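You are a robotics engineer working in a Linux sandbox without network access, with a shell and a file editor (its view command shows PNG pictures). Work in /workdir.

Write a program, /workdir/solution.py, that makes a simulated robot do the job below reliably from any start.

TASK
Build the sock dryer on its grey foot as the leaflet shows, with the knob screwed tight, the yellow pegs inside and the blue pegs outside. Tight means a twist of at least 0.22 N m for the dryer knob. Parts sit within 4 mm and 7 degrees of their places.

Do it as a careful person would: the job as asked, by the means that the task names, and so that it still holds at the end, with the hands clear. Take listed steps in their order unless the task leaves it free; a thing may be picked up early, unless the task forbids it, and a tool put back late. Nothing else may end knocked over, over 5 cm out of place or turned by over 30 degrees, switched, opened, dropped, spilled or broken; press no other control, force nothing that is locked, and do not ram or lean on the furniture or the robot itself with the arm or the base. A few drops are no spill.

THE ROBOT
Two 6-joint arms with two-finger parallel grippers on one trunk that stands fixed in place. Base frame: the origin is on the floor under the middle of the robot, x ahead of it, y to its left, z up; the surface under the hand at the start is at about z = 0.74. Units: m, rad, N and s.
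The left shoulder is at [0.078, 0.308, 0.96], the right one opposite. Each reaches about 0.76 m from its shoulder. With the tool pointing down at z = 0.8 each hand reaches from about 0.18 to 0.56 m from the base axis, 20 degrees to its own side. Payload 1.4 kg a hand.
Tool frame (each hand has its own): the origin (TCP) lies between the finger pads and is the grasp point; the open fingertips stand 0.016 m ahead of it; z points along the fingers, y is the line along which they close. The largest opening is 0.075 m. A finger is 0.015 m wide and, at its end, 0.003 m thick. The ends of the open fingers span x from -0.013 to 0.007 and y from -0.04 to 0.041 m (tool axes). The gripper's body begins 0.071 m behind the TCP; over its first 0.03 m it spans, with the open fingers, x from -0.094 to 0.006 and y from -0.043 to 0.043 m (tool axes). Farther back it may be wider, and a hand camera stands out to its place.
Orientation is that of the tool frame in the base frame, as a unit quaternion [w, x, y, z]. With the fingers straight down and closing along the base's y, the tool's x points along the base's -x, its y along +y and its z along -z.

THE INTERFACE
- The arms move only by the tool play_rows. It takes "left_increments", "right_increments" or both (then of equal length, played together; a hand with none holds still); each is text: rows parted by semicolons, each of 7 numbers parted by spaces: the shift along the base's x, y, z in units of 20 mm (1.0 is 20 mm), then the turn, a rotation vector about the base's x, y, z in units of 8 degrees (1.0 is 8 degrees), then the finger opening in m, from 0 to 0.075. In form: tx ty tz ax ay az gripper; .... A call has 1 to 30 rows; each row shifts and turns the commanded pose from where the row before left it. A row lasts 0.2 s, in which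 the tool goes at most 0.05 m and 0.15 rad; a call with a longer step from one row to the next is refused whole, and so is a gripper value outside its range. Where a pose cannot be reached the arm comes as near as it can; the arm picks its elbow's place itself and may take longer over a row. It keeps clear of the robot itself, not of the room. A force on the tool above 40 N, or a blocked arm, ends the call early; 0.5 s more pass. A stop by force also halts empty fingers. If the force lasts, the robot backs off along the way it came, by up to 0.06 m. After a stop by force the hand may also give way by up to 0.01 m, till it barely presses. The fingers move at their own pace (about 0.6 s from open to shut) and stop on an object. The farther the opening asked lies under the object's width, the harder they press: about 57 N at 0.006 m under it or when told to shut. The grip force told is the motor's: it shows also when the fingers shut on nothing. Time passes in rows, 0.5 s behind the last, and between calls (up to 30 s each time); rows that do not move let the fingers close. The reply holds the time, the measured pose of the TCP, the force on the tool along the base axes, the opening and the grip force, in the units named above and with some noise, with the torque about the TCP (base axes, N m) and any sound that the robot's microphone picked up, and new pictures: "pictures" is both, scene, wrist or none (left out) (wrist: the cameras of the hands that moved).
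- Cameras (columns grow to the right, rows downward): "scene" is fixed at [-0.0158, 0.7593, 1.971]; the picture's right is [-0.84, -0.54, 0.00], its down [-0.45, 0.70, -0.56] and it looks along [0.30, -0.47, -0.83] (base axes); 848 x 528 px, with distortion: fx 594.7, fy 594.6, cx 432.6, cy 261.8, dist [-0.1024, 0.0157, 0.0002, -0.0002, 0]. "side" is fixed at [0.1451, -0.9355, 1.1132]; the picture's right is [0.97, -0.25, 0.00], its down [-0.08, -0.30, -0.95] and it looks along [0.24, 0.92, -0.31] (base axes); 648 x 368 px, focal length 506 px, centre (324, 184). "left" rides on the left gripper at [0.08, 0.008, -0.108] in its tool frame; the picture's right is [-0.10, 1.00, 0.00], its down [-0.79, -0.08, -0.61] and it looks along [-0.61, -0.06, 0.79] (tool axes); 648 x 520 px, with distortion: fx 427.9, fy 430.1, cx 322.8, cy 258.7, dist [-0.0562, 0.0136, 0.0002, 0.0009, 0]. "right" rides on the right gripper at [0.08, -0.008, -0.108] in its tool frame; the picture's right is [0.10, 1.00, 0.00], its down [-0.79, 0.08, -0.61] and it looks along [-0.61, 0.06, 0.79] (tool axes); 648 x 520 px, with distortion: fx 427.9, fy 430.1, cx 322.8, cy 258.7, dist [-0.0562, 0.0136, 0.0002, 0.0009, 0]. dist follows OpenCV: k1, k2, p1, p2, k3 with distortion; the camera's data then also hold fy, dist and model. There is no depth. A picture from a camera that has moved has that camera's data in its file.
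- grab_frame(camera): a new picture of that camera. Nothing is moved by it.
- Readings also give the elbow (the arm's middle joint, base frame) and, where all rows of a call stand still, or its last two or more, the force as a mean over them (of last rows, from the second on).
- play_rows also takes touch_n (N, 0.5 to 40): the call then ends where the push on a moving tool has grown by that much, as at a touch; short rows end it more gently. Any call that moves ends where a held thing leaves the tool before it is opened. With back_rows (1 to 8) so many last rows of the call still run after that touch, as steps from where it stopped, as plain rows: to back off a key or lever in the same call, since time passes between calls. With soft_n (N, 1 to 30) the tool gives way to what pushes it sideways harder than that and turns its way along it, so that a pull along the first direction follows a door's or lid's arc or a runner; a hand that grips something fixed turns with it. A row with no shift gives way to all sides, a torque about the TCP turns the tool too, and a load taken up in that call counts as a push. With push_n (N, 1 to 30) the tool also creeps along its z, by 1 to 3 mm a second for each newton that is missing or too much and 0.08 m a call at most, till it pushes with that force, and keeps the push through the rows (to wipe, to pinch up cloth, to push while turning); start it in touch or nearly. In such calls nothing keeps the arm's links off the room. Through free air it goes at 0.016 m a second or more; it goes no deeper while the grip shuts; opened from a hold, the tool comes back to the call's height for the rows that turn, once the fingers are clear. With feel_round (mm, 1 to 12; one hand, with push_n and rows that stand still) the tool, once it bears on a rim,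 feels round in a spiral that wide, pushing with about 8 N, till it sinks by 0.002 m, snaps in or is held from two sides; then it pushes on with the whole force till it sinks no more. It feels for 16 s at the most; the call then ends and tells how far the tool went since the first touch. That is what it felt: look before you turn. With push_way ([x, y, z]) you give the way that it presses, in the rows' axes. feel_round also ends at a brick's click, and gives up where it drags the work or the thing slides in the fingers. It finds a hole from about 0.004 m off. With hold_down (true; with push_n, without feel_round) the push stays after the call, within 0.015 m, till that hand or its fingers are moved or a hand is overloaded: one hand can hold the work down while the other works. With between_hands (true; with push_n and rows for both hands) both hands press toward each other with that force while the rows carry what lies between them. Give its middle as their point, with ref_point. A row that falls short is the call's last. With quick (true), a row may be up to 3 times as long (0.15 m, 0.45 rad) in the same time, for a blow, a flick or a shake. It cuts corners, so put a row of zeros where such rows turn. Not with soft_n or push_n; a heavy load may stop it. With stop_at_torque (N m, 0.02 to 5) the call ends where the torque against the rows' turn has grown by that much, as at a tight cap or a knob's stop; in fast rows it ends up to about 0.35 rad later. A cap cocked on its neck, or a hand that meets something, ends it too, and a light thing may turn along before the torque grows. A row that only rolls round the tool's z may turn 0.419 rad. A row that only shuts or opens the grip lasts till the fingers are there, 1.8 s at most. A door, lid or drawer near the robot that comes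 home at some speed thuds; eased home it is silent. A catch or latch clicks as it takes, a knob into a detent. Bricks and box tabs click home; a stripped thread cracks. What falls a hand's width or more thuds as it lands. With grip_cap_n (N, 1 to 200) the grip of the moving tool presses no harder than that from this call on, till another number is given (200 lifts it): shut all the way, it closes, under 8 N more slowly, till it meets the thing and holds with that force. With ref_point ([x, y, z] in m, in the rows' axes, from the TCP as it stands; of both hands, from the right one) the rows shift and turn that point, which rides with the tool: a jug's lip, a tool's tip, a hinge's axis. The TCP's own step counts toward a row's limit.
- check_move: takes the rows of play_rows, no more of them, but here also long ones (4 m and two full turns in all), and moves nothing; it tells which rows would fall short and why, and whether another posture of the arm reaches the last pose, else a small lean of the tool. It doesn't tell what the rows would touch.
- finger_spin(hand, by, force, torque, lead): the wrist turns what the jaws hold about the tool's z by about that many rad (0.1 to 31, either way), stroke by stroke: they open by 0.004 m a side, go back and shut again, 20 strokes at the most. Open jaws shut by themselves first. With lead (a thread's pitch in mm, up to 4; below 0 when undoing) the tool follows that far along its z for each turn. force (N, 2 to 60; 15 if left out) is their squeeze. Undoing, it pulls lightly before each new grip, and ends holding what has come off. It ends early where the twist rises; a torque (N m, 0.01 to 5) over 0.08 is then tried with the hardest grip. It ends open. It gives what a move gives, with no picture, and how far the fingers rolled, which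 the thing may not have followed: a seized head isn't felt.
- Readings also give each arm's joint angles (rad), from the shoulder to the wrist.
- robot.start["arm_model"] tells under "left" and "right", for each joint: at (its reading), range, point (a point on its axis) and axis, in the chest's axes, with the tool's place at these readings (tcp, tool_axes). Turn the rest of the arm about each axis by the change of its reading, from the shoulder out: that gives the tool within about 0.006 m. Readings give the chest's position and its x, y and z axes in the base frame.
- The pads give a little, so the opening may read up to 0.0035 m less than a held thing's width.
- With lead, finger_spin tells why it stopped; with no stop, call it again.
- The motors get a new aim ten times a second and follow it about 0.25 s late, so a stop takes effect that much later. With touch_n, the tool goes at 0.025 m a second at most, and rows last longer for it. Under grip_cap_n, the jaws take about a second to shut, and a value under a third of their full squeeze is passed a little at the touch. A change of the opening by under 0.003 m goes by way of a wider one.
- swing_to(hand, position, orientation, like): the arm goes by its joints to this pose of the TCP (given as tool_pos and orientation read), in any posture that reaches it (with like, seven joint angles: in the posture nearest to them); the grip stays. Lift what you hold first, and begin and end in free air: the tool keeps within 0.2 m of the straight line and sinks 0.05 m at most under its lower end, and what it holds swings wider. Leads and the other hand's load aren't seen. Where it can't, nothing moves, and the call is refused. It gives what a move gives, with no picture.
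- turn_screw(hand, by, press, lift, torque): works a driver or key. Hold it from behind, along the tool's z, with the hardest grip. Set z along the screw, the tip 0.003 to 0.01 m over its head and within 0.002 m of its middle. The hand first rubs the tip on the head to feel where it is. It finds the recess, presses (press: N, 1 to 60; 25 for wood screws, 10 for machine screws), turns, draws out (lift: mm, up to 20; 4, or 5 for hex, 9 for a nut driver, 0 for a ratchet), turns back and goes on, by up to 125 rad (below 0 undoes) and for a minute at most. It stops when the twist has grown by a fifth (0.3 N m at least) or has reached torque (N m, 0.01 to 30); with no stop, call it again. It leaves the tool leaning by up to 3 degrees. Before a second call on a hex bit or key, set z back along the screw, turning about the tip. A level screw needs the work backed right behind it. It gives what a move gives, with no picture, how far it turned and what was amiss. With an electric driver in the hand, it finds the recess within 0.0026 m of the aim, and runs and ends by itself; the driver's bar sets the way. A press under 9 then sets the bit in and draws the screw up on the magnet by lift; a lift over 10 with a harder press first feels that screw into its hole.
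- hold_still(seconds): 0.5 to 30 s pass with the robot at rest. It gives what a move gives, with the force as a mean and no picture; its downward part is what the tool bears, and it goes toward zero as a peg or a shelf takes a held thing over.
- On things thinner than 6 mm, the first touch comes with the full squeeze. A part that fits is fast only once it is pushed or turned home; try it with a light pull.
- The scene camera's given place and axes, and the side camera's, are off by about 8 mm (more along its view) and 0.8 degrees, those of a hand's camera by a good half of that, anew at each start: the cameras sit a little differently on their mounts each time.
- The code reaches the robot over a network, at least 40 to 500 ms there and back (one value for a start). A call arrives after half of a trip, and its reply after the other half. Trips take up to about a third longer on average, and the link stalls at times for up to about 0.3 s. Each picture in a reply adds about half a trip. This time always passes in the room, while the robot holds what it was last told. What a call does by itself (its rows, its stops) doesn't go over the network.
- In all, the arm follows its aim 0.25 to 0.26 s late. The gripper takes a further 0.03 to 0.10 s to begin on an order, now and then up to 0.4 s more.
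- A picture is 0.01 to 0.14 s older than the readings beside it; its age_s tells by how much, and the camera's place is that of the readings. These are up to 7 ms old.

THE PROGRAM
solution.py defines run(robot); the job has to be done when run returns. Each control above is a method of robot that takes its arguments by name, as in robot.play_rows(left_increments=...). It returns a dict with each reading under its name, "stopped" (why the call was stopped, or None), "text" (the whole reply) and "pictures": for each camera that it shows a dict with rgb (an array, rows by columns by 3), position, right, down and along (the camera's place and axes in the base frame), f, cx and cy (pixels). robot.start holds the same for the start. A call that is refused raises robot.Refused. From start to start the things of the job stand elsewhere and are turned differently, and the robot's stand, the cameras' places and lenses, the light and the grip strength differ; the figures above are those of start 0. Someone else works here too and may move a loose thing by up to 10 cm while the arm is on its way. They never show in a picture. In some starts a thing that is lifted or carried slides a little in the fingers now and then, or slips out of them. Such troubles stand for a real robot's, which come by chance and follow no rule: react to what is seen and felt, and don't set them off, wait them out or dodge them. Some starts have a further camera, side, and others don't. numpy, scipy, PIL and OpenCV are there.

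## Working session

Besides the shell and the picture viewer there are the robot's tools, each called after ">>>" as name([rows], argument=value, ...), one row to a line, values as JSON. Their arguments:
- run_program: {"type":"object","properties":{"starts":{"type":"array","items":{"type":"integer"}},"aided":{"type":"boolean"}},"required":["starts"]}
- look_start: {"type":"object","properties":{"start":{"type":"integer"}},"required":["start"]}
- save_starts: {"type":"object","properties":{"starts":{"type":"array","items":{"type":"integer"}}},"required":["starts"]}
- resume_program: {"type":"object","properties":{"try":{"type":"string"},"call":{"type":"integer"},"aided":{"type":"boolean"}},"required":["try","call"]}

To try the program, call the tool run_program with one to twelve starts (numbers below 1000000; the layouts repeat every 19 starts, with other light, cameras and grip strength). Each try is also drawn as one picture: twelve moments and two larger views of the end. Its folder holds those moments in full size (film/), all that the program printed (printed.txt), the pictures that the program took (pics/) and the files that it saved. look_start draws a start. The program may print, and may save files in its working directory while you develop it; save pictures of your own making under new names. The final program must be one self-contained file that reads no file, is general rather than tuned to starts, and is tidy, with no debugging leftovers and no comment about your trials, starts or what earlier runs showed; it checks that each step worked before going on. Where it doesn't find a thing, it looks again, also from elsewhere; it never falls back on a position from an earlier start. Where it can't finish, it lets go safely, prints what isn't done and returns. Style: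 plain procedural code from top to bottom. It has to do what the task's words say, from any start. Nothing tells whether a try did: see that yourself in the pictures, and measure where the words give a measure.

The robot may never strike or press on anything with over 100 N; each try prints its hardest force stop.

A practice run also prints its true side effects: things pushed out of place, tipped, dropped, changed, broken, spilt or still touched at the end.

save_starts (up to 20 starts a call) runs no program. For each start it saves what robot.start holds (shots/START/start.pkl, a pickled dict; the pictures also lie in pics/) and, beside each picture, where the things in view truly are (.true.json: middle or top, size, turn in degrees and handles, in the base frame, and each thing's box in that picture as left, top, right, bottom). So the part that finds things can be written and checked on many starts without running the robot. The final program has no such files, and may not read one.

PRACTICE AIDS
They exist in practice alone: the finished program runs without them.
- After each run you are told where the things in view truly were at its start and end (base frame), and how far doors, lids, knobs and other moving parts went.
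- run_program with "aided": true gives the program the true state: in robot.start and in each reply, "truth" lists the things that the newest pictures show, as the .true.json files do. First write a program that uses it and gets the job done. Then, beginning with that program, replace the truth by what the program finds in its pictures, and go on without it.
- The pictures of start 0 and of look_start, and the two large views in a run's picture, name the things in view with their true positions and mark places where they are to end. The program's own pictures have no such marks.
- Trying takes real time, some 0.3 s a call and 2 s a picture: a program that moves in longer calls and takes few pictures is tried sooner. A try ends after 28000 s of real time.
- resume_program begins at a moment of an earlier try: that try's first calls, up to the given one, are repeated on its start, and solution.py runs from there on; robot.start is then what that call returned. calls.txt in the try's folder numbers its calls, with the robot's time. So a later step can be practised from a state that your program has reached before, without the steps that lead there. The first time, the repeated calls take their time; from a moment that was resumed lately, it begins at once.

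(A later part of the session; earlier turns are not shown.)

```bash
cd /workdir; cat src/10_geom.py src/15_models.py
```

```text
"""Builds the sock dryer: dish, post, hub, arms, knob, yellow pegs, blue pegs.

Parts are found with the hand cameras by fitting edge models to the pictures.
Poses are 4x4 matrices in the base frame, in metres; the part drawings are in millimetres.
"""
import itertools

import cv2
import numpy as np
from scipy.spatial import ConvexHull

cv2.setNumThreads(1)

TABLE = 0.74
MM = 0.001
DEG = np.pi / 180
UP = np.array([0, 0, 1.0])
EYE = np.eye(4)


class Trouble(Exception):
    """A step did not work out; the caller may try it another way."""


# ---------------------------------------------------------------- poses

def norm(v):
    return np.linalg.norm(v, axis=-1)


def unit(v):
    v = np.asarray(v, float)
    return v / np.maximum(norm(v), 1e-12)[..., None]


def shift(x, y=None, z=None):
    p = np.asarray(x, float) if y is None else np.stack(np.broadcast_arrays(x, y, z), -1)
    T = np.zeros(p.shape[:-1] + (4, 4)) + EYE
    T[..., :3, 3] = p
    return T


def turn(axis, angle):
    T = np.zeros(np.shape(angle) + (4, 4)) + EYE
    i, j = (axis + 1) % 3, (axis + 2) % 3
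    T[..., i, i] = T[..., j, j] = np.cos(angle)
    T[..., j, i] = np.sin(angle)
    T[..., i, j] = -np.sin(angle)
    return T


def frame(x_axis, y_axis, z_axis, origin):
    T = np.eye(4)
    T[:3] = np.array([x_axis, y_axis, z_axis, origin]).T
    return T


def inv(T):
    out = np.zeros(T.shape) + EYE
    out[..., :3, :3] = np.swapaxes(T[..., :3, :3], -1, -2)
    out[..., :3, 3:] = -out[..., :3, :3] @ T[..., :3, 3:]
    return out


def carry(T, points):
    """Points given in the frame T, in T's parent frame."""
    points = np.asarray(points, float)
    origin = T[..., None, :3, 3] if points.ndim > 1 else T[..., :3, 3]
    return points @ np.swapaxes(T[..., :3, :3], -1, -2) + origin


def delta(x):
    """The pose with the shift x[:3] and the rotation vector x[3:]."""
    T = np.eye(4)
    T[:3, :3] = cv2.Rodrigues(np.array(x[3:6], float))[0]
    T[:3, 3] = x[:3]
    return T


def twist(T):
    """The reverse of delta."""
    R = T[:3, :3]
    v = 0.5 * np.array([R[2, 1] - R[1, 2], R[0, 2] - R[2, 0], R[1, 0] - R[0, 1]])
    sine, cosine = norm(v), 0.5 * (np.trace(R) - 1)
    if cosine < -0.9:
        return np.r_[T[:3, 3], cv2.Rodrigues(np.ascontiguousarray(R))[0].ravel()]
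    return np.r_[T[:3, 3], v * (np.arctan2(sine, cosine) / sine if sine > 1e-9 else 1)]


def blend(A, B, share):
    """The pose that lies this share of the way from A to B."""
    return A @ delta(share * twist(inv(A) @ B))


def heading(T):
    return np.arctan2(T[1, 0], T[0, 0])


def wrap(angle, period=2 * np.pi):
    return (angle + period / 2) % period - period / 2


def pointing(position, yaw, lean):
    """A tool pose with the fingers down, leaning toward the direction yaw."""
    return shift(position) @ turn(2, yaw) @ turn(1, np.pi - np.asarray(lean))


# ---------------------------------------------------------------- the robot's arms

SIDE = {'left': 1, 'right': -1}
OTHER = {'left': 'right', 'right': 'left'}
LOWEST = np.array([-2.583, -1.536, 0.035, -1.536, 0.035, -2.059])
HIGHEST = np.array([3.019, 2.059, 3.054, 1.536, 3.107, 2.059])
WRIST_TO_TCP = shift(0.0444, 0, 0.1661)


def shoulder(hand):
    return np.array([0.06, 0.3 * SIDE[hand], 0.96])


def links(hand, q):
    """Frames of the upper arm, forearm, wrist link and tool at the joint angles q."""
    s = SIDE[hand]
    upper = shift(shoulder(hand)) @ turn(2, -s * q[..., 0]) @ shift([0.02, 0, 0]) @ turn(1, q[..., 1])
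    fore = upper @ shift([0, 0, 0.264]) @ turn(1, q[..., 2])
    wrist = fore @ shift([-0.06, 0, 0.245]) @ turn(1, q[..., 3])
    tool = wrist @ shift([0, 0, 0.0741]) @ turn(0, -s * (q[..., 4] - np.pi / 2)) @ turn(2, -s * q[..., 5])
    return upper, fore, wrist, tool @ WRIST_TO_TCP


def joints(hand, T):
    """Joint angles for the tool poses T; NaN where the arm is too short."""
    s = SIDE[hand]
    w = carry(T, -WRIST_TO_TCP[:3, 3]) - shoulder(hand)
    swing = np.arctan2(w[..., 1], w[..., 0])
    L = turn(2, -swing) @ T
    pitch = np.arctan2(L[..., 0, 2], L[..., 2, 2]) % (2 * np.pi)
    tilt = -np.arcsin(np.clip(L[..., 1, 2], -1, 1))
    M = turn(0, -tilt) @ turn(1, -pitch) @ L
    u = np.hypot(w[..., 0], w[..., 1]) - 0.02 - 0.0741 * np.sin(pitch)
    v = w[..., 2] - 0.0741 * np.cos(pitch)
    a, b = 0.264, np.hypot(0.245, 0.06)
    cosine = (u * u + v * v - a * a - b * b) / (2 * a * b)
    bend = np.arccos(np.where(np.abs(cosine) < 1, cosine, np.nan))
    q2 = np.arctan2(u, v) - np.arctan2(b * np.sin(bend), a + b * cosine)
    q3 = bend + np.arctan2(0.06, 0.245)
    roll = np.arctan2(M[..., 1, 0], M[..., 0, 0])
    return np.stack([-s * swing, q2, q3, pitch - q2 - q3, np.pi / 2 - s * tilt, -s * roll], -1)


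def slack(q):
    """How far the joints are from their limits and from a stretched or folded arm, in rad."""
    room = np.minimum(q - LOWEST, HIGHEST - q).min(-1)
    room = np.minimum(room, np.minimum(0.5 * (q[..., 2] - 0.55), 1.3 - np.abs(q[..., 4] - np.pi / 2)))
    return np.nan_to_num(room, nan=-9)


# ---------------------------------------------------------------- drawings of the parts (mm)
# An edge row holds: point, direction, the normals of its two faces, rounding radius, type, colour.

CONVEX, ROUND, CONCAVE = 0, 1, 2
TEAL, PLAIN, YELLOW, BLUE, WOOD, PURPLE = range(6)
CORNERS = np.array([[1, 1], [-1, 1], [-1, -1], [1, -1.0]])
FACES = np.array([[0, 1, 0], [-1, 0, 0], [0, -1, 0], [1, 0, 0.0]])


def line(a, b, face_a, face_b, count, radius=0, kind=CONVEX):
    a, b = np.array(a, float), np.array(b, float)
    margin = min(1 / norm(b - a), 0.2)
    s = margin + (1 - 2 * margin) * (np.arange(count) + 0.5) / count
    return np.c_[a + s[:, None] * (b - a), np.tile([*unit(b - a), *unit(face_a), *unit(face_b), radius, kind], (count, 1))]


def circle(r, z, face_a, face_b, count, radius=0, kind=CONVEX):
    """The faces are given as (outward, upward)."""
    angle = (np.arange(count) + 0.5) * 2 * np.pi / count
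    out = np.c_[np.cos(angle), np.sin(angle), 0 * angle]
    return np.c_[out * r + UP * z, np.cross(UP, out), unit(out * face_a[0] + UP * face_a[1]),
                 unit(out * face_b[0] + UP * face_b[1]), np.tile([radius, kind], (count, 1))]


def flanks(r, z0, z1, count):
    return np.vstack([line(UP * z0, UP * z1, [s, 0, 0], [s, 0, 0], count, r, ROUND) for s in (1, -1)])


def rectangle(middle, hx, hy, z):
    return np.c_[CORNERS * [hx, hy] + middle, [z] * 4]


def hole(middle, hx, hy, z, up=1, count=5):
    c = rectangle(middle, hx, hy, z)
    return np.vstack([line(c[i], c[(i + 1) % 4], UP * up, -FACES[i], count) for i in range(4)])


def column(levels, counts, bottom=0, top=0, radius=0):
    """Rectangular sections (hx, hy, z) from the bottom up; bottom and top give the points on each end edge."""
    rings = [rectangle((0, 0), hx - radius, hy - radius, z) for hx, hy, z in levels]
    rings[0][:, 2] += radius
    rings[-1][:, 2] -= radius
    faces = [[np.cross(a[(i + 1) % 4] - a[i], b[i] - a[i]) for i in range(4)] for a, b in zip(rings, rings[1:])]
    rows = []
    for i in range(4):
        rows += [line(a[i], b[i], f[i], f[i - 1], n, radius) for a, b, f, n in zip(rings, rings[1:], faces, counts)]
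        rows += [line(rings[k][i], rings[k][(i + 1) % 4], faces[k][i], UP * up, n, radius)
                 for k, up, n in ((0, -1, bottom), (-1, 1, top)) if n]
    return np.vstack(rows)


def hull(points):
    """The bounding planes of a convex solid, in metres."""
    return np.unique(ConvexHull(np.array(points, float)).equations.round(6), axis=0) * [1, 1, 1, MM]


def make_model(colour, edges, blocks):
    """Blocks are (x, y, hx, hy, z0, z1) for a box; with hy = 0 it is a drum of radius hx."""
    rows = np.vstack(edges)
    rows[:, [0, 1, 2, 12]] *= MM
    angle = np.arange(16) * np.pi / 8
    outlines = [CORNERS * [hx, hy] + (x, y) if hy else np.c_[x + hx * np.cos(angle), y + hx * np.sin(angle)]
                for x, y, hx, hy, _, _ in blocks]
    solids = [hull([(*p, z) for p in outline for z in b[4:]]) for outline, b in zip(outlines, blocks)]
    low, high = rows[:, :3].min(0), rows[:, :3].max(0)
    return dict(edges=np.c_[rows, np.full(len(rows), colour)], solids=solids, blocks=np.array(blocks, float) * MM,
                colour=colour, middle=(low + high) / 2, size=norm(high - low) / 2 + 0.005)


def draw_foot():
    return make_model(PLAIN, [circle(66.5, 15, (1, 0), (0, 1), 80, 3.5), circle(17, 52, (1, 0), (0, 1), 36),
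                              flanks(17, 18.5, 52, 10), circle(17, 18.5, (1, 0), (0, 1), 24, kind=CONCAVE),
                              circle(70, 0, (1, 0), (0, -1), 50), hole((0, 0), 8.3, 8.3, 52, count=7)],
                      [(0, 0, 68, 0, 0, 18), (0, 0, 17, 0, 18, 52)])


def draw_dish():
    return make_model(TEAL, [circle(118.5, 14, (1, -0.6), (0, 1), 130), circle(106.5, 3.2, (-1, 0.6), (0, 1), 50, kind=CONCAVE),
                             circle(23.15, 26, (1, 0), (0, 1), 50), circle(17.8, 26, (-1, 0), (0, 1), 40),
                             circle(23.15, 3.2, (1, 0), (0, 1), 30, kind=CONCAVE), flanks(23.15, 3.2, 26, 6)],
                      [(0, 0, 23.1, 0, 3, 26), (0, 0, 118, 0, 0, 3)])


def draw_post():
    return make_model(PLAIN, [column([(6, 6, 0), (8, 8, 2), (8, 8, 177)], (1, 45), 3, 5),
                              column([(6, 6, 177), (6, 6, 194), (4.7, 4.7, 196)], (6, 1), top=3), flanks(3.5, 196, 214, 5)],
                      [(0, 0, 8, 8, 2, 177), (0, 0, 6, 6, 177, 195), (0, 0, 3.5, 0, 195, 214)])


def draw_hub():
    pockets = [hole((s * 18.1, 0), 3.9, 4.9, 22, count=4) for s in (1, -1)]
    pockets += [hole((0, s * 18.1), 4.9, 3.9, 22, count=4) for s in (1, -1)]
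    return make_model(TEAL, [circle(28, 22, (1, 0), (0, 1), 56), circle(28, 0, (1, 0), (0, -1), 56), flanks(28, 0, 22, 7),
                             hole((0, 0), 6.25, 6.25, 22), hole((0, 0), 6.25, 6.25, 0, -1), *pockets], [(0, 0, 28, 0, 0, 22)])


def draw_arm():
    """The origin is where the tenon leaves the bar; x runs outward along the bar."""
    edges = [column([(1.7, 2.4, -20), (3.6, 4.45, -15.7), (3.6, 4.45, 0)], (2, 6), bottom=2)]
    for z, up in ((0, -1), (10, 1)):
        edges += [line([-4, s * 9, z], [99, s * 9, z], UP * up, [0, s, 0], 26) for s in (1, -1)]
        edges += [line([x, -6, z], [x, 6, z], UP * up, [s, 0, 0], 5) for x, s in ((-7, -1), (102, 1))]
        edges += [hole((x * 1000, 0), 8.37, 4.91, z, up) for x in SLOTS]
    edges += [line([x, k * 6, 0], [x, k * 6, 10], [s, 0, 0], [0, k, 0], 4, 3) for x, s in ((-4, -1), (99, 1)) for k in (1, -1)]
    return make_model(PLAIN, edges, [(47.5, 0, 53.7, 9, 0, 10), (0, 0, 3.6, 4.45, -19, 0)])


def draw_knob(R=20, h=11, R2=19.3, h2=14.5):
    return make_model(TEAL, [circle(R, 0, (1, 0), (0, -1), 44), flanks(R, 0, h, 6), circle(R2, h2, (1, 0), (0.3, 1), 44)],
                      [(0, 0, 19.3, 0, 0, 15)])


def peg_head(hx=11, hy=7, e=2.4):
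    return column([(hx, hy, 0), (hx, hy, 12)], (4,), 6, 6, e)


def draw_peg(colour, w0=8, w1=6.5, w2=3, t=4.5, z1=-42, z2=-52, **head):
    """The origin is in the middle of the head's underside; x runs along the head."""
    body = column([(w2, t, z2), (w1, t, z1), (w0, t, -12), (w0, t, 0)], (5, 12, 4), bottom=4)
    return make_model(colour, [peg_head(**head), body], [(0, 0, 10, 6, 1, 11), (0, 0, 6, t, -44, 1)])


def draw_stand(places, hx=104, hy=42):
    """The peg stand with the pegs at the given places; the origin is in the middle of its top."""
    model = make_model(WOOD, [column([(hx, hy, -8), (hx, hy, 0)], (2,), top=14)], [(0, 0, hx, hy, -68, 0)])
    for place in places:
        head = peg_head()
        head[:, :2] += STAND_PLACES[place] / MM
        more = make_model(STAND_COLOURS[place], [head], [(*STAND_PLACES[place] / MM, 10, 6, 0, 11)])
        model.update(edges=np.vstack([model['edges'], more['edges']]), solids=model['solids'] + more['solids'])
    return model


def draw_fingers(width):
    """The outline of the fingers as their own camera sees it."""
    outline = [(6.16, 24.68, -53.31), (5.94, 7.43, -11.63), (5.73, 2.6, 16.13), (5.21, 0, 15.59),
               (-5.13, 0, 15.62), (-17.66, 0, 1.51), (-45.11, 1.85, -29)]
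    edges = []
    for s in (1, -1):
        points = [(x, s * (width / MM / 2 + t), z) for x, t, z in outline]
        edges += [line(a, b, [1, 0, 0], [1, 0, 0], n) for a, b, n in zip(points, points[1:], (20, 14, 3, 5, 10, 10))]
    return make_model(PLAIN, edges, [])


def gripper_solids(width):
    return [s - np.c_[np.zeros((len(s), 3)), s[:, 1] * side * width / 2] for s, side in zip(GRIPPER, (1, -1, 0))]


FINGER = [(5.7, 0, 16), (5.7, 2.6, 16), (-5.1, 0, 16), (-5.1, 2.6, 16), (6.2, 0, -56), (6.2, 26, -56), (-68, 0, -56), (-68, 26, -56)]
GRIPPER = [hull(np.array(FINGER) * [1, s, 1]) for s in (1, -1)] + [hull(list(itertools.product((-94, 10), (-68, 68), (-55, -90))))]
SLOTS = (0.0441, 0.0841)
STAND_PLACES = np.array([(x, y) for y in (-0.024, 0.024) for x in (-0.069, -0.023, 0.023, 0.069)])
STAND_COLOURS = [YELLOW, YELLOW, BLUE, BLUE, BLUE, BLUE, YELLOW, YELLOW]
MODELS = dict(foot=draw_foot(), dish=draw_dish(), post=draw_post(), hub=draw_hub(), arm=draw_arm(), knob=draw_knob(),
              yellow=draw_peg(YELLOW), blue=draw_peg(BLUE), stand=draw_stand(range(8)))
```

```bash
cd /workdir; cat src/20_move.py src/30_vision.py
```

```text
# ---------------------------------------------------------------- moving the hands

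OPEN = 0.075
STICTION = np.array([4.5, 9.0, 8.0, 7.0, 7.0, 6.5]) * 1e-3
CAMERA_MOUNT = {'left': delta([0.0797, 0.0078, -0.1070, -0.4966, -0.5471, 1.6008]),
                'right': delta([0.0799, -0.0076, -0.1077, -0.5338, -0.4835, 1.4153])}

STATE = {}   # the robot and its last reply
HANDS = {}   # for each hand: readings, last command, calibration, what it holds
PARTS = {}   # for each part: kind, pose, where it is


def read_pose(reply, hand):
    w, *v = reply[hand + '_orientation']
    return delta(np.r_[reply[hand + '_tool_pos'], 2 * np.arctan2(norm(v), w) * unit(v)])


def tool_at(hand, q, errors=None):
    """Where the tool truly is when the joints read q."""
    errors = HANDS[hand]['errors'] if errors is None else errors
    return links(hand, q + errors[:6])[3] @ delta(errors[6:])


def joints_for(hand, T):
    """What the joints read when the tool truly is at T."""
    errors = HANDS[hand]['errors']
    return joints(hand, T @ inv(delta(errors[6:]))) - errors[:6]


def tool(hand):
    return tool_at(hand, HANDS[hand]['q'])


def take_reply(reply):
    STATE['reply'] = reply
    for hand, H in HANDS.items():
        q = joints(hand, read_pose(reply, hand))
        H['q'] = q if np.isfinite(q).all() else np.delete(reply[hand + '_joint angles'], 2)
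        H['width'] = reply[hand + '_gripper_width']
        if H['holds']:
            PARTS[H['holds']]['T'] = tool(hand) @ H['grasp']


def set_up(robot):
    STATE.clear()
    PARTS.clear()
    STATE['robot'] = robot
    for hand in SIDE:
        HANDS[hand] = dict(sent=read_pose(robot.start, hand), sag=np.array([1, -2.5, -2.5, 0, 1, 1]) * 1e-3,
                           errors=np.zeros(12), mount=CAMERA_MOUNT[hand], opening=OPEN, holds=None)
    take_reply(robot.start)


def commands(hand, path, idle):
    """Poses to command so that the sticky joints follow the path, and each joint's last direction."""
    H = HANDS[hand]
    lead = np.zeros(6) if idle else (joints(hand, H['sent']) - H['q'] - H['sag']) / STICTION
    lead = np.clip(np.nan_to_num(lead), -1, 1)
    aims = []
    for before, q in zip([H['q'], *path], path):
        lead = np.clip(lead + (q - before) / 1e-3, -1, 1)
        aims.append(q + H['sag'] + STICTION * lead)
    return links(hand, np.clip(aims, LOWEST + 0.005, HIGHEST - 0.005))[3], lead


def rows_between(poses, openings):
    steps = [np.r_[b[:3, 3] - a[:3, 3], twist(b @ inv(a))[3:]] for a, b in zip(poses, poses[1:])]
    return np.c_[np.array(steps) / np.repeat([0.02, 8 * DEG], 3), openings]


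def send(poses, **options):
    """Plays the commanded poses of one or both hands; returns why the robot stopped, or None."""
    tables = {h: rows_between([HANDS[h]['sent'], *P], [HANDS[h]['opening']] * len(P)) for h, P in poses.items()}
    size = np.max([np.maximum(norm(t[:, :3]) / 2.4, norm(t[:, 3:6]) / 1.05) for t in tables.values()], 0)
    pieces = size.astype(int) + 1
    for t in tables.values():
        t[:, :6] /= pieces[:, None]
    tables = {h: np.repeat(t, pieces, 0) for h, t in tables.items()}
    for first in range(0, pieces.sum(), 30):
        rows = {h + '_increments': ';'.join(' '.join('%.5f' % v for v in row) for row in t[first:first + 30])
                for h, t in tables.items()}
        reply = STATE['robot'].play_rows(pictures='none', **rows, **options)
        take_reply(reply)
        if reply['stopped']:
            for hand in poses:
                HANDS[hand]['sent'] = read_pose(reply, hand)
            return reply['stopped']
    for hand, P in poses.items():
        HANDS[hand]['sent'] = P[-1]
    return None


def follow(paths, free=True, **options):
    """Follows joint paths, one row a point. In free air it learns how far the joints sag."""
    count = max(len(path) for path in paths.values())
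    plans = {h: commands(h, [*path, *[path[-1]] * (count - len(path))], False) for h, path in paths.items()}
    stopped = send({h: plan[0] for h, plan in plans.items()}, **options)
    if free and not stopped:
        for hand, (_, lead) in plans.items():
            miss = np.clip(paths[hand][-1] - HANDS[hand]['q'], -0.015, 0.015)
            HANDS[hand]['sag'] = np.clip(HANDS[hand]['sag'] + 0.5 * miss * (np.abs(lead) > 0.9), -0.035, 0.035)
    return stopped


def paced(hand, corners, step=0.035):
    """A joint path through the corners, in rows that start and end gently."""
    corners = np.array(corners)
    fine = np.vstack([np.linspace(a, b, 8, endpoint=False) for a, b in zip(corners, corners[1:])] + [corners[-1]])
    moves = rows_between(links(hand, fine)[3], np.zeros(len(fine) - 1))
    cost = np.max([norm(moves[:, :3]) * 0.02 / step, norm(moves[:, 3:6]) * 1.15,
                   np.abs(np.diff(fine, axis=0)).max(1) / 0.16], 0)
    clock = np.r_[0, np.cumsum(cost + 1e-9)]
    rows = int(clock[-1]) + 3
    speed = np.minimum(np.minimum(np.arange(rows) + 1, 0.6 * (rows - np.arange(rows))), 2.0)
    times = np.cumsum(speed) / speed.sum() * clock[-1]
    return np.array([np.interp(times, clock, fine[:, j]) for j in range(6)]).T


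def straight(hand, goal, start=None, step=0.01):
    """Joint angles along the straight line to the goal."""
    start = tool(hand) if start is None else start
    way = twist(inv(start) @ goal)
    count = int(max(norm(way[:3]) / step, norm(way[3:]) / 0.08)) + 1
    return joints_for(hand, np.array([start @ delta(way * s) for s in np.linspace(0, 1, count + 1)]))


def slide_to(hand, goal, step=0.012, free=True):
    """Moves the tool along a straight line."""
    path = straight(hand, goal)
    if slack(path[1:]).min() < -0.02:
        raise Trouble('out of reach')
    return follow({hand: paced(hand, path, step)}, free)


def settle(hand, goal, within=0.7 * MM, tip=(0, 0, 0), tries=4):
    """Nudges the tool till the point tip (tool frame) is where the goal puts it."""
    for _ in range(tries):
        now = tool(hand)
        if norm(carry(now, tip) - carry(goal, tip)) < within and norm(twist(inv(now) @ goal)[3:]) < 0.6 * DEG:
            return
        path = straight(hand, goal, step=0.004)[1:]
        if slack(path).min() < -0.02:
            raise Trouble('out of reach')
        if follow({hand: [*path, path[-1]]}):
            return


def relax(hand, opening=None):
    """Takes the arm's push off whatever it touches; then sets the fingers, if an opening is given."""
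    rest = commands(hand, [HANDS[hand]['q']], True)[0]
    send({hand: rest})
    if opening is not None:
        fingers(hand, opening)


def fingers(hand, opening, **options):
    HANDS[hand]['opening'] = float(np.clip(opening, 0, OPEN))
    send({hand: [HANDS[hand]['sent']]}, **options)


# ---------------------------------------------------------------- fitting drawings to pictures

def ramp(value, low, high):
    return np.clip((value - low) / (high - low), 0, 1)


def chroma(rgb, blur):
    g = np.log(cv2.GaussianBlur(rgb.astype(np.float32), (0, 0), blur) + 4)
    return g[..., 0] - g[..., 1], g[..., 2] - g[..., 1]


def layers(pic):
    """The picture's tones and how much each pixel has of each colour. Only the newest is kept."""
    if STATE.get('layered') is not pic:
        g = np.sqrt(pic['rgb'].astype(np.float32) / 255 + 0.01) * 100
        tones = g @ np.array([[1 / 3, 1.5, 0.75], [1 / 3, -1.5, 0.75], [1 / 3, 0, -1.5]], np.float32)
        a, b = (c - np.float32(t) for c, t in zip(chroma(pic['rgb'], 0.9), HANDS[pic['hand']]['table_colour']))
        yellow = ramp(-b, 0.5, 0.75) * ramp(a, 0, 0.1)
        colours = [ramp(-a, 0.12, 0.3) * ramp(b, 0.26, 0.19),
                   ramp(a + b, 0.05, 0.12) * ramp(np.abs(a - 0.08), 0.16, 0.1) * ramp(np.abs(b - 0.13), 0.19, 0.14),
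                   yellow, ramp(b, 0.25, 0.4) * ramp(-a, 0, 0.12), ramp(a, 0.15, 0.24) * ramp(-b, 0.05, 0.15) * (1 - yellow),
                   ramp(a, 0.1, 0.2) * ramp(b, 0.3, 0.45)]
        STATE.update(layered=pic, layers=(cv2.GaussianBlur(tones, (0, 0), 0.6), np.array(colours, np.float32)))
    return STATE['layers']


def project(pic, X):
    """Pixels of the points X, given in the camera's frame."""
    x, y = (X[..., k] / np.maximum(X[..., 2], 1e-4) for k in (0, 1))
    k1, k2, p1, p2 = pic.get('dist', np.zeros(5))[:4]
    r2 = np.minimum(x * x + y * y, 2.0)
    s = 1 + k1 * r2 + k2 * r2 * r2
    return np.stack([pic['f'] * (x * s + 2 * p1 * x * y + p2 * (r2 + 2 * x * x)) + pic['cx'],
                     pic.get('fy', pic['f']) * (y * s + p1 * (r2 + 2 * y * y) + 2 * p2 * x * y) + pic['cy']], -1)


def sight_line(pic, uv):
    K = np.array([[pic['f'], 0, pic['cx']], [0, pic.get('fy', pic['f']), pic['cy']], [0, 0, 1.0]])
    xy = cv2.undistortPoints(np.array([[uv]], float), K, np.array(pic.get('dist', np.zeros(5)), float))
    return np.r_[xy.ravel(), 1]


def in_picture(pic, X, uv, border=3):
    height, width = pic['rgb'].shape[:2]
    return (X[..., 2] > 0.02) & (uv > border).all(-1) & (uv < [width - 1 - border, height - 1 - border]).all(-1)


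def hidden(eye, X, solids, grow=-0.0003):
    """Which of the points X have one of the solids between them and the eye."""
    ray = X - eye
    out = np.zeros(len(X), bool)
    for planes in solids:
        speed = ray @ planes[:, :3].T
        speed[np.abs(speed) < 1e-12] = 1e-12
        t = -(planes[:, :3] @ eye + planes[:, 3] - grow) / speed
        enter, leave = np.where(speed < 0, t, 0).max(1), np.where(speed > 0, t, 9).min(1)
        out |= (enter < leave) & (enter < 1 - 0.001 / norm(ray)) & (leave > 0)
    return out


def covered(pic, X, covers):
    """Which points (base frame) are behind one of the covers: (solids, pose, margin)."""
    out = np.zeros(len(X), bool)
    for solids, T, grow in covers:
        back = inv(T)
        out[~out] = hidden(carry(back, pic['T'][:3, 3]), carry(back, X[~out]), solids, grow)
    return out


def outline(pic, model, T, covers):
    """The model's visible edge points: rows, points (part frame), pixels, outward normals, whether a crease."""
    E = model['edges']
    along, A, B, radius, kind = E[:, 3:6], E[:, 6:9], E[:, 9:12], E[:, 12:13], E[:, 13]
    view = inv(pic['T']) @ T
    eye = inv(view)[:3, 3]
    v = unit(eye - E[:, :3])
    a, b, end_on = (A * v).sum(1), (B * v).sum(1), (along * v).sum(1)
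    out = unit(np.cross(along, v))
    out *= np.where(kind == ROUND, A[:, 0], np.sign((out * (A + B)).sum(1)))[:, None]
    toward = unit(v - along * end_on[:, None])
    s = np.clip(radius / np.maximum(((eye - E[:, :3]) * toward).sum(1), 1e-4)[:, None], 0, 0.9)
    crease = (a > 0) & (b > 0) & (kind != ROUND)
    X = E[:, :3] + radius * np.where(crease[:, None], unit(A + B), out * np.sqrt(1 - s * s) + toward * s)
    uv = project(pic, carry(view, X))
    facing = (kind == ROUND) | (np.where(kind == CONCAVE, np.minimum(a, b), np.maximum(a, b)) > 0.12)
    rows = np.nonzero(facing & (np.abs(end_on) < 0.97) & in_picture(pic, carry(view, X), uv))[0]
    rows = rows[~hidden(eye, X[rows], model['solids'])]
    rows = rows[~covered(pic, carry(T, X[rows]), covers)]
    X, uv = X[rows], uv[rows]
    tangent, outward = (project(pic, carry(view, X + 1e-4 * d[rows])) - uv for d in (along, out))
    normal = unit(tangent[:, ::-1] * [1, -1])
    normal *= np.where((outward * normal).sum(1) < 0, -1, 1)[:, None]
    return rows, X, uv, normal, crease[rows]


def colour_at(pic, colour, uv):
    maps = layers(pic)[1]
    u, v = (np.clip(uv[..., k].round().astype(int), 0, maps.shape[2 - k] - 1) for k in (0, 1))
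    return maps[colour, v, u]


def nearest_edges(pic, uv, normal, colour, crease, span):
    """For each point: the offset of the likeliest edge along its normal, and how far to trust it."""
    s = np.arange(-span - 1.5, span + 1.6, 0.5)
    track = uv[:, None] + s[None, :, None] * normal[:, None]
    tones = 0
    for k in (-1.5, 0, 1.5):
        at = (track + k * (normal[:, ::-1] * [1, -1])[:, None]).astype(np.float32)
        tones = tones + cv2.remap(layers(pic)[0], at[..., 0], at[..., 1], cv2.INTER_LINEAR, borderMode=cv2.BORDER_REPLICATE) / 3
    slope = norm(tones[:, 2:] - tones[:, :-2])
    inside, outside = (colour_at(pic, colour[:, None], track[:, 2:-2] + k * normal[:, None]) for k in (-2.2, 2.2))
    liking = (0.3 + 0.7 * inside) * (1 - 0.4 * outside * ~crease[:, None])
    peak = (slope[:, 1:-1] >= slope[:, 2:]) & (slope[:, 1:-1] > slope[:, :-2])
    merit = peak * np.sqrt(np.minimum(slope[:, 1:-1], 12)) * liking * np.exp(-0.5 * (s[2:-2] / (0.6 * span)) ** 2)
    k, r = merit.argmax(1), np.arange(len(uv))
    before, top, after = slope[r, k], slope[r, k + 1], slope[r, k + 2]
    offset = s[k + 2] + np.clip(0.25 * (before - after) / np.minimum(before - 2 * top + after, -1e-6), -0.5, 0.5)
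    return offset, ramp(top, 0.5, 2.5) * (merit.max(1) > 0), inside[r, k]


def fit(pic, model, guess, axes, doubt, covers, start=None, spans=(6, 4, 3, 2, 2)):
    """Refines a pose. doubt: how far the guess may be off along and about the axes of the frame 'axes'."""
    to_camera, from_part = inv(pic['T']) @ axes, inv(axes) @ guess
    x = np.zeros(6) if start is None else twist(inv(axes) @ start @ inv(from_part))
    prior = np.diag(np.asarray(doubt, float) ** -2)
    for span in spans:
        rows, X, uv, normal, crease = outline(pic, model, axes @ delta(x) @ from_part, covers)
        if len(rows) < 12:
            return dict(T=guess, score=0, count=0)
        offset, trust, inside = nearest_edges(pic, uv, normal, model['edges'][rows, 14].astype(int), crease, span)
        J = np.array([((project(pic, carry(to_camera @ delta(x + e) @ from_part, X)) - uv) * normal).sum(1) / 1e-6
                      for e in np.eye(6) * 1e-6]).T
        share, step = np.where(crease, 0.35, 1.0), np.zeros(6)
        for power in (1, 1, 2, 2):
            weight = 0.5 * trust * share * (0.4 + 0.6 * inside) / (1 + ((J @ step - offset) / (0.25 * span)) ** 2) ** power
            H = J.T @ (J * weight[:, None])
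            step = np.linalg.solve(H + prior, J.T @ (weight * offset) - prior @ x)
        x = x + step
    good = ramp(np.abs(J @ step - offset), 1.3, 0.6) * ramp(trust, 0, 0.4) * share
    return dict(T=axes @ delta(x) @ from_part, score=(good * (0.3 + 0.7 * ramp(inside, 0, 0.5))).sum() / share.sum(),
                count=good.sum(), shown=len(rows), information=H, strain=np.sqrt(x @ prior @ x))


def scan(pic, model, poses, reach, covers):
    """Slides each pose over the picture by up to reach pixels; gives (match, pose), the best first."""
    drawn = [(T, outline(pic, model, T, covers)) for T in poses]
    drawn = [(T, o) for T, o in drawn if len(o[0]) >= 12]
    if not drawn:
        return []
    tones, colours = layers(pic)
    pixels = np.vstack([o[2] for _, o in drawn])
    corner = pixels.min(0).astype(int) - 5 - reach
    size = pixels.max(0).astype(int) + 6 + reach - corner
    used = np.unique(model['edges'][:, 14]).astype(int)
    move = np.c_[np.eye(2), -corner].astype(np.float32)
    patch = cv2.GaussianBlur(cv2.warpAffine(tones, move, tuple(size), borderMode=cv2.BORDER_REPLICATE), (0, 0), 0.8)
    gx, gy = cv2.Sobel(patch, -1, 1, 0, scale=1 / 8), cv2.Sobel(patch, -1, 0, 1, scale=1 / 8)
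    power = (gx * gx + gy * gy).sum(2)
    gain = 1 / ((np.sqrt(power) + 1e-3) * (np.sqrt(power) + 1.5))
    tint = cv2.warpAffine(colours[used].max(0), move, tuple(size))
    field = cv2.GaussianBlur(np.dstack([(gx * gx - gy * gy).sum(2) * gain, 2 * (gx * gy).sum(2) * gain, tint]), (0, 0), 1.0)
    found = []
    for T, (_, X, uv, normal, crease) in drawn:
        stencil = np.zeros((*(size - 2 * reach)[::-1], 3), np.float32)
        share = np.where(crease, 0.35, 1.0)
        for layer, side, value in ((0, 0, normal[:, 0] ** 2 - normal[:, 1] ** 2), (1, 0, 2 * normal.prod(1)),
                                   (2, -2.5, 0.5), (2, 3, -0.25 * ~crease)):
            u, v = (uv + side * normal - corner - reach).round().astype(int).T
            np.add.at(stencil[..., layer], (v, u), value * share / (share.sum() + 15))
        _, match, _, at = cv2.minMaxLoc(cv2.matchTemplate(field, stencil, cv2.TM_CCORR))
        middle = carry(inv(pic['T']) @ T, X.mean(0))
        moved = sight_line(pic, project(pic, middle) + at - reach) * middle[2]
        found.append((match, shift(pic['T'][:3, :3] @ (moved - middle)) @ T))
    return sorted(found, key=lambda f: -f[0])


def take_picture(hand, pic=None):
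    """A new picture of the hand's camera, with the camera's pose as well as it is known."""
    pic = dict(pic or STATE['robot'].grab_frame(camera=hand)['pictures'][hand], hand=hand)
    read = delta(twist(frame(pic['right'], pic['down'], pic['along'], pic['position']))) @ inv(CAMERA_MOUNT[hand])
    pic.update(q=joints(hand, read), width=HANDS[hand]['width'])
    return place_camera(pic)


def place_camera(pic):
    pic['tool'] = tool_at(pic['hand'], pic['q'])
    pic['T'] = pic['tool'] @ HANDS[pic['hand']]['mount']
    return pic


def table_points(pic, points):
    """Pixels of the points (base frame), and which of them the gripper and the robot leave in view."""
    X = carry(inv(pic['T']), points)
    uv = project(pic, X)
    seen = in_picture(pic, X, uv) & (norm(X) < 0.62)
    seen[seen] = ~covered(pic, points[seen], own_covers(pic, 2 * MM))
    return uv, seen


def own_covers(pic, margin=0.6 * MM):
    return [(gripper_solids(pic['width']), pic['tool'], margin), (TRUNK_SOLIDS, EYE, 0.008)]


def learn_table_colour(hand, pictures):
    """Colours are judged against the bare table's."""
    grid = np.mgrid[0.2:0.62:0.01, -0.55:0.55:0.01, TABLE:TABLE + 0.5].reshape(3, -1).T
    samples = []
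    for pic in pictures:
        uv, seen = table_points(pic, grid)
        u, v = uv[seen].astype(int).T
        samples.append(np.stack([c[v, u] for c in chroma(pic['rgb'], 1.5)], -1))
    samples = np.vstack(samples)
    colour = max(samples[::25], key=lambda s: (norm(samples - s) < 0.04).sum())
    HANDS[hand]['table_colour'] = np.median(samples[norm(samples - colour) < 0.06], axis=0)


def learn_mount(hand, pictures):
    """Finds from the fingers' outline how the camera sits on the gripper."""
    fits = []
    for pic in pictures:
        model = draw_fingers(pic['width'])
        _, start = scan(pic, model, [pic['tool'] @ shift(UP * z) for z in np.arange(-16, 17, 2) * MM], 40, [])[0]
        found = fit(pic, model, pic['tool'], pic['T'], [0.006] * 3 + [0.005] * 3, [], start)
        fits.append((found['score'], twist(inv(found['T']) @ pic['T'])))
    fits.sort(key=lambda f: -f[0])
    HANDS[hand]['mount'] = delta(np.median([f[1] for f in fits[:3]], axis=0))


TRUNK = (-30, 0, 170, 440, 800, 890)
TRUNK_SOLIDS = [hull([(*p, z) for p in CORNERS * TRUNK[2:4] + TRUNK[:2] for z in TRUNK[4:]])]
```

```bash
cd /workdir; cat du.py t1.py t4.py t5.py x_survey.py
```

```text
from core import *
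import core,pickle,os,time
np.set_printoptions(precision=2,suppress=True,linewidth=200)
if os.path.exists('/workdir/v/a.png'): os.remove('/workdir/v/a.png')
def rows(*R,out='v/a.png'):
    R=[np.hstack([np.pad(x,((0,max(y.shape[0] for y in r)-x.shape[0]),(0,0),(0,0))) for x in r]) for r in R];W=max(r.shape[1] for r in R)
    cv2.imwrite(out,np.vstack([np.pad(x,((0,0),(0,W-x.shape[1]),(0,0))) for x in R]))
def draw(p,items,sc=1,crop=None,text=''):
    im=cv2.resize((255*(p['rgb'][...,::-1]/255.)**0.75).astype(np.uint8),None,fx=sc,fy=sc,interpolation=cv2.INTER_CUBIC if sc>=1 else cv2.INTER_AREA);U=[]
    for m,T,cov in items:
        i,X,uv,nn,cr=outline(p,m,T,cov);U+=list(uv)
        for u,c in zip(uv,cr): cv2.circle(im,tuple((((u+.5)*sc-.5)*16).astype(int)),12,(0,200,255) if c else (0,0,255),-1,cv2.LINE_AA,4)
    if crop:
        c=((np.min(U,0)+np.max(U,0))/2*sc).astype(int) if U else np.array(im.shape[1::-1])//2
        im=np.pad(im,((crop[1],)*2,(crop[0],)*2,(0,0)))[c[1]:c[1]+2*crop[1],c[0]:c[0]+2*crop[0]]
    im=im[::-1,::-1].copy();cv2.putText(im,text,(4,14),0,.5,(0,255,255),1);return im
class Fake: pass
def load_survey(s,run='009'):
    log=pickle.load(open(f'runs/{run}_start{s}/log.pkl','rb'));r=Fake();r.start=log[0];set_up(r)
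    P=[take_picture(h,p) for r in log for h,p in r['pictures'].items() if h in SIDE]
    for h in SIDE:
        Ph=[p for p in P if p['hand']==h];learn_table_colour(h,Ph);learn_mount(h,Ph[:4])
    for p in P: place_camera(p)
    return P,log[0]['truth']
def truth_poses(t):
    """candidate poses for a truth entry"""
    n=t['name'].split();k=n[-1] if n[-1]!='peg' else n[0];B=shift(t['centre'])@turn(2,t['yaw']*DEG)
    mid=dict(foot=.026,dish=.013,post=.107,hub=.011,knob=.009,yellow=-.02,blue=-.02)
    if k!='arm': return k,[B@shift(-UP*mid[k])]
    o=shift([-.0475,0,.005])
    if t['tilt']>60: return k,[B@turn(0,s*np.pi/2)@o for s in(1,-1)]
    return k,[B@turn(1,t['tilt']*DEG)@o]
STARTS=(19,23,24,26,28,30,33,36)
from du import *
OBS={}
for s in STARTS:
    t0=time.time();P,truth=load_survey(s);t1=time.time();obs=[];ims=[]
    pegs=np.array([t['centre'] for t in truth if 'peg' in t['name']]);y=[t['yaw'] for t in truth if 'peg' in t['name']][0]
    things=[truth_poses(t) for t in truth if 'peg' not in t['name']]+[('stand',[shift([*pegs.mean(0)[:2],.808])@turn(2,y*DEG)])]
    for pi,p in enumerate(P):
        for ti,(k,Ts) in enumerate(things):
            m=MODELS[k];cov=own_covers(p);best=None
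            for T in Ts:
                if len(outline(p,m,T,cov)[0])<.6*len(outline(dict(p,rgb=np.zeros((2000,2000)),cx=1000,cy=1000),m,T,[])[0]) or norm(T[:3,3]-p['T'][:3,3])>.6: continue
                c=scan(p,m,[T],45,cov)
                if not c: continue
                f=fit(p,m,T,shift(carry(T,m['middle'])),[.03,.03,.02,.06,.06,.08],cov,c[0][1],spans=(10,8,6,4,3,2,2))
                if best is None or f['score']>best['score']: best=dict(f,T0=T)
            if best and best['count']:
                obs.append(dict(best,k=k,ti=ti,pi=pi,hand=p['hand'],q=p['q'],Z=inv(p['T'])@best['T'],mount=HANDS[p['hand']]['mount'],R=p['T'][:3,:3]))
                if k=='stand' and s==33: ims.append(draw(p,[(m,best['T'],cov)],1.5,(260,170),'%.2f'%best['score']))
    OBS[s]=obs
    print(s,'%.1f %.1f'%(t1-t0,time.time()-t1),{k:sorted(int(o['score']*100) for o in obs if o['k']==k) for k in MODELS if any(o['k']==k for o in obs)})
    if ims: rows(ims[:3])
pickle.dump(OBS,open('t1.pkl','wb'))
from du import *
exec(open('t2.py').read().split('for s,obs')[0].split('OBS=')[1].split('\n',1)[1]);OBS=pickle.load(open('t1.pkl','rb'))
def jac(h,q):
    T=links(h,q)[3];J=[]
    for e in np.eye(6)*1e-6:
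        U=links(h,q+e)[3];J.append(np.r_[U[:3,3]-T[:3,3],twist(U@inv(T))[3:]]/1e-6)
    return T,np.array(J).T
Z=np.zeros((3,3));I=np.eye(3)
def basis(o,spec):
    T,J=jac(o['hand'],o['q']);R=T[:3,:3];Jr=J*np.repeat([0,1],3)[:,None];Jp=J-Jr;q=o['q']-[0,0,1.7,1.1,1.57,0]
    B=dict(joint=J,jrot=Jr,jpos=Jp,trot=np.r_[Z,R],brot=np.r_[Z,I],tpos=np.r_[R,Z],bpos=np.r_[I,Z],flex=J*o['tq'],gain=J*q,rgain=Jr*q,rflex=Jr*o['tq'],sin=np.c_[J*np.sin(2*q),J*np.cos(2*q)])
    return np.hstack([B[k]*v for k,v in spec.items()])
SPECS=dict(joint=dict(joint=.03,trot=.03,tpos=.005),dec=dict(jrot=.03,joint=.005,trot=.02,tpos=.002),base=dict(brot=.03,trot=.03,tpos=.003,bpos=.003),
 gain=dict(joint=.02,gain=.02,trot=.01,tpos=.003),dec2=dict(jrot=.03,joint=.005,trot=.02,tpos=.002,rgain=.02,bpos=.002),all=dict(jrot=.02,joint=.015,trot=.02,tpos=.002,gain=.01,bpos=.002,flex=.003,brot=.01))
tot={}
for s,obs in OBS.items():
    obs=[o for o in obs if o['score']>.7 and o['count']>40 and o['k']!='post'];ids=sorted({o['ti'] for o in obs})
    T0={i:max((o for o in obs if o['ti']==i),key=lambda o:o['score'])['T0'] for i in ids};obs=[o for o in obs if np.allclose(o['T0'],T0[o['ti']])]
    for o in obs:
        C=np.linalg.inv(o['information'])+np.diag([.0005]*3+[.003]*3)**2
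        if o['k']=='dish': C[5,5]+=1
        o['W']=np.linalg.cholesky(np.linalg.inv(C)).T;o['tq']=torque(o['hand'],o['q']);o['read']=links(o['hand'],o['q'])[3]
    line=''
    for name,spec in SPECS.items():
        for o in obs: o['B']=basis(o,spec)
        n=obs[0]['B'].shape[1]
        def err(x):
            out=[]
            for o in obs:
                e=o['B']@(x[:n] if o['hand']=='left' else x[n:2*n]);v=x[2*n+3*ids.index(o['ti']):][:3];A=shift(o['read'][:3,3])
                T=A@delta(e)@inv(A)@o['read']@o['mount']@o['Z'];B=T0[o['ti']];P=shift([v[0],v[1],0])@shift(B[:3,3])@turn(2,v[2])@shift(-B[:3,3])@B
                A=shift(carry(P,MODELS[o['k']]['middle']));out.append(twist(inv(A)@T@inv(P)@A))
            return np.array(out)
        pr=np.r_[np.ones(2*n),np.tile([.0005,.0005,.008],len(ids))**-2.];x=np.zeros(len(pr));W=np.array([o['W'] for o in obs]);res=lambda x:np.einsum('nij,nj->ni',W,err(x))
        for it in range(2):
            r0=res(x);J=np.array([(res(x+e)-r0).ravel()/1e-5 for e in np.eye(len(x))*1e-5]).T;dx=0*x
            for k in range(6):
                w=np.repeat(1/(1+(norm(r0+(J@dx).reshape(-1,6))/4)**2),6) if it+k else np.ones(len(J))
                H=J.T@(J*w[:,None])+np.diag(pr);dx=-np.linalg.solve(H,J.T@(w*r0.ravel())+pr*x)
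            x=x+dx
        ev=(16*np.log(1+(norm(res(x))/4)**2)).sum()+pr@x**2+np.linalg.slogdet(H)[1]-np.log(pr).sum()
        line+=' %s %.0f/%.1f'%(name,ev,np.median(norm(res(x))));tot.setdefault(name,[]).append((ev,*np.median(np.abs(err(x)),0)*1000))
    print(s,line)
for k,v in tot.items(): print(k,np.mean(v,0))
from du import *
exec(open('t2.py').read().split('for s,obs')[0].split('OBS=')[1].split('\n',1)[1]);OBS=pickle.load(open('t1.pkl','rb'))
def jac(h,q):
    T=links(h,q)[3];J=[]
    for e in np.eye(6)*1e-6:
        U=links(h,q+e)[3];J.append(np.r_[U[:3,3]-T[:3,3],twist(U@inv(T))[3:]]/1e-6)
    return T,np.array(J).T
Z=np.zeros((3,3));I=np.eye(3)
def basis(o,spec):
    T,J=jac(o['hand'],o['q']);R=T[:3,:3];Jr=J*np.repeat([0,1],3)[:,None];Jp=J-Jr;q=o['q']-[0,0,1.7,1.1,1.57,0]
    B=dict(joint=J,jrot=Jr,jpos=Jp,trot=np.r_[Z,R],brot=np.r_[Z,I],tpos=np.r_[R,Z],bpos=np.r_[I,Z],flex=J*o['tq'],gain=J*q,rgain=Jr*q,rflex=Jr*o['tq'],hyst=J*np.tanh(o['dq']/.02),gsign=J*np.tanh(o['tq']/.15),sin1=np.c_[J*np.sin(q),J*np.cos(q)],sin=np.c_[J*np.sin(2*q),J*np.cos(2*q)])
    return np.hstack([B[k]*v for k,v in spec.items()])
b=dict(jrot=.02,joint=.015,trot=.02,tpos=.002,bpos=.002,flex=.003)
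SPECS=dict(b=b,hyst=dict(b,hyst=.005),gsign=dict(b,gsign=.01),gain=dict(b,gain=.015),sin=dict(b,sin=.007),sin1=dict(b,sin1=.015),brot=dict(b,brot=.01),gh=dict(b,gain=.015,hyst=.003),gb=dict(b,gain=.015,brot=.01))
tot={}
for s,obs in OBS.items():
    obs=[o for o in obs if o['score']>.7 and o['count']>40 and o['k']!='post'];ids=sorted({o['ti'] for o in obs})
    T0={i:max((o for o in obs if o['ti']==i),key=lambda o:o['score'])['T0'] for i in ids};obs=[o for o in obs if np.allclose(o['T0'],T0[o['ti']])]
    log=pickle.load(open(f'runs/009_start{s}/log.pkl','rb'));Q=[(h,np.delete(log[0][h+'_joint angles'],2) if i==0 else r['q'][h]) for i,r in enumerate(log) for h in r['pictures'] if h in SIDE]
    for o in obs:
        pv=[q for h,q in Q[:o['pi']] if h==o['hand']];o['dq']=o['q']-pv[-1] if pv else np.zeros(6)
        C=np.linalg.inv(o['information'])+np.diag([.0005]*3+[.003]*3)**2
        if o['k']=='dish': C[5,5]+=1
        o['W']=np.linalg.cholesky(np.linalg.inv(C)).T;o['tq']=torque(o['hand'],o['q']);o['read']=links(o['hand'],o['q'])[3]
    line=''
    for name,spec in SPECS.items():
        for o in obs: o['B']=basis(o,spec)
        n=obs[0]['B'].shape[1]
        def err(x):
            out=[]
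            for o in obs:
                e=o['B']@(x[:n] if o['hand']=='left' else x[n:2*n]);v=x[2*n+3*ids.index(o['ti']):][:3];A=shift(o['read'][:3,3])
                T=A@delta(e)@inv(A)@o['read']@o['mount']@o['Z'];B=T0[o['ti']];P=shift([v[0],v[1],0])@shift(B[:3,3])@turn(2,v[2])@shift(-B[:3,3])@B
                A=shift(carry(P,MODELS[o['k']]['middle']));out.append(twist(inv(A)@T@inv(P)@A))
            return np.array(out)
        pr=np.r_[np.ones(2*n),np.tile([.0005,.0005,.008],len(ids))**-2.];x=np.zeros(len(pr));W=np.array([o['W'] for o in obs]);res=lambda x:np.einsum('nij,nj->ni',W,err(x))
        for it in range(2):
            r0=res(x);J=np.array([(res(x+e)-r0).ravel()/1e-5 for e in np.eye(len(x))*1e-5]).T;dx=0*x
            for k in range(6):
                w=np.repeat(1/(1+(norm(r0+(J@dx).reshape(-1,6))/4)**2),6) if it+k else np.ones(len(J))
                H=J.T@(J*w[:,None])+np.diag(pr);dx=-np.linalg.solve(H,J.T@(w*r0.ravel())+pr*x)
            x=x+dx
        ev=(16*np.log(1+(norm(res(x))/4)**2)).sum()+pr@x**2+np.linalg.slogdet(H)[1]-np.log(pr).sum()
        if name in('hyst','gain'): tot.setdefault(name+'x',[]).extend([x[n-6:n],x[2*n-6:2*n]]);tot.setdefault(name+'f',[]).extend([x[n-12:n-6],x[2*n-12:2*n-6]])
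        line+=' %s %.0f/%.1f'%(name,ev,np.median(norm(res(x))));tot.setdefault(name,[]).append((ev,*np.median(np.abs(err(x)),0)*1000))
for k,v in tot.items(): print(k,np.mean(v,0),np.std(v,0) if k[-1] in 'xf' else '')
import pickle,time
def run(robot):
    set_up(robot);log=[dict(robot.start)];rng=np.random.default_rng(0);errs=[]
    V=[(.23,.38,.96,-70,0),(.29,.17,1.0,-30,-2),(.36,.16,.97,-15,14),(.42,.30,1.05,0,22),(.36,.42,.98,5,12),(.21,.42,.94,70,0),(.24,.22,.96,70,0)]
    for x,y,z,yaw,l in V:
        G={h:pointing([x,y*s,z],yaw*s*DEG,l*DEG) for h,s in SIDE.items()}
        st=follow({h:paced(h,straight(h,G[h])) for h in SIDE})
        if st: print(st)
        for h in SIDE:
            r=robot.grab_frame(camera=h);log.append(dict(r,q={k:HANDS[k]['q'] for k in SIDE}))
        for h in SIDE:
            for rep in range(2):
                goal=G[h] if rep==0 else shift(rng.normal(0,.0015,3))@G[h]
                e=[tool(h)[:3,3]-goal[:3,3]]
                for i in range(3):
                    settle(h,goal,0,tries=1);e.append(tool(h)[:3,3]-goal[:3,3])
                errs.append(e)
    print(list(r.keys()),r['text'][:200]);print((np.sqrt((np.array(errs)**2).mean(0))*1000).round(2).tolist())
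    pickle.dump(log,open('log.pkl','wb'))
```

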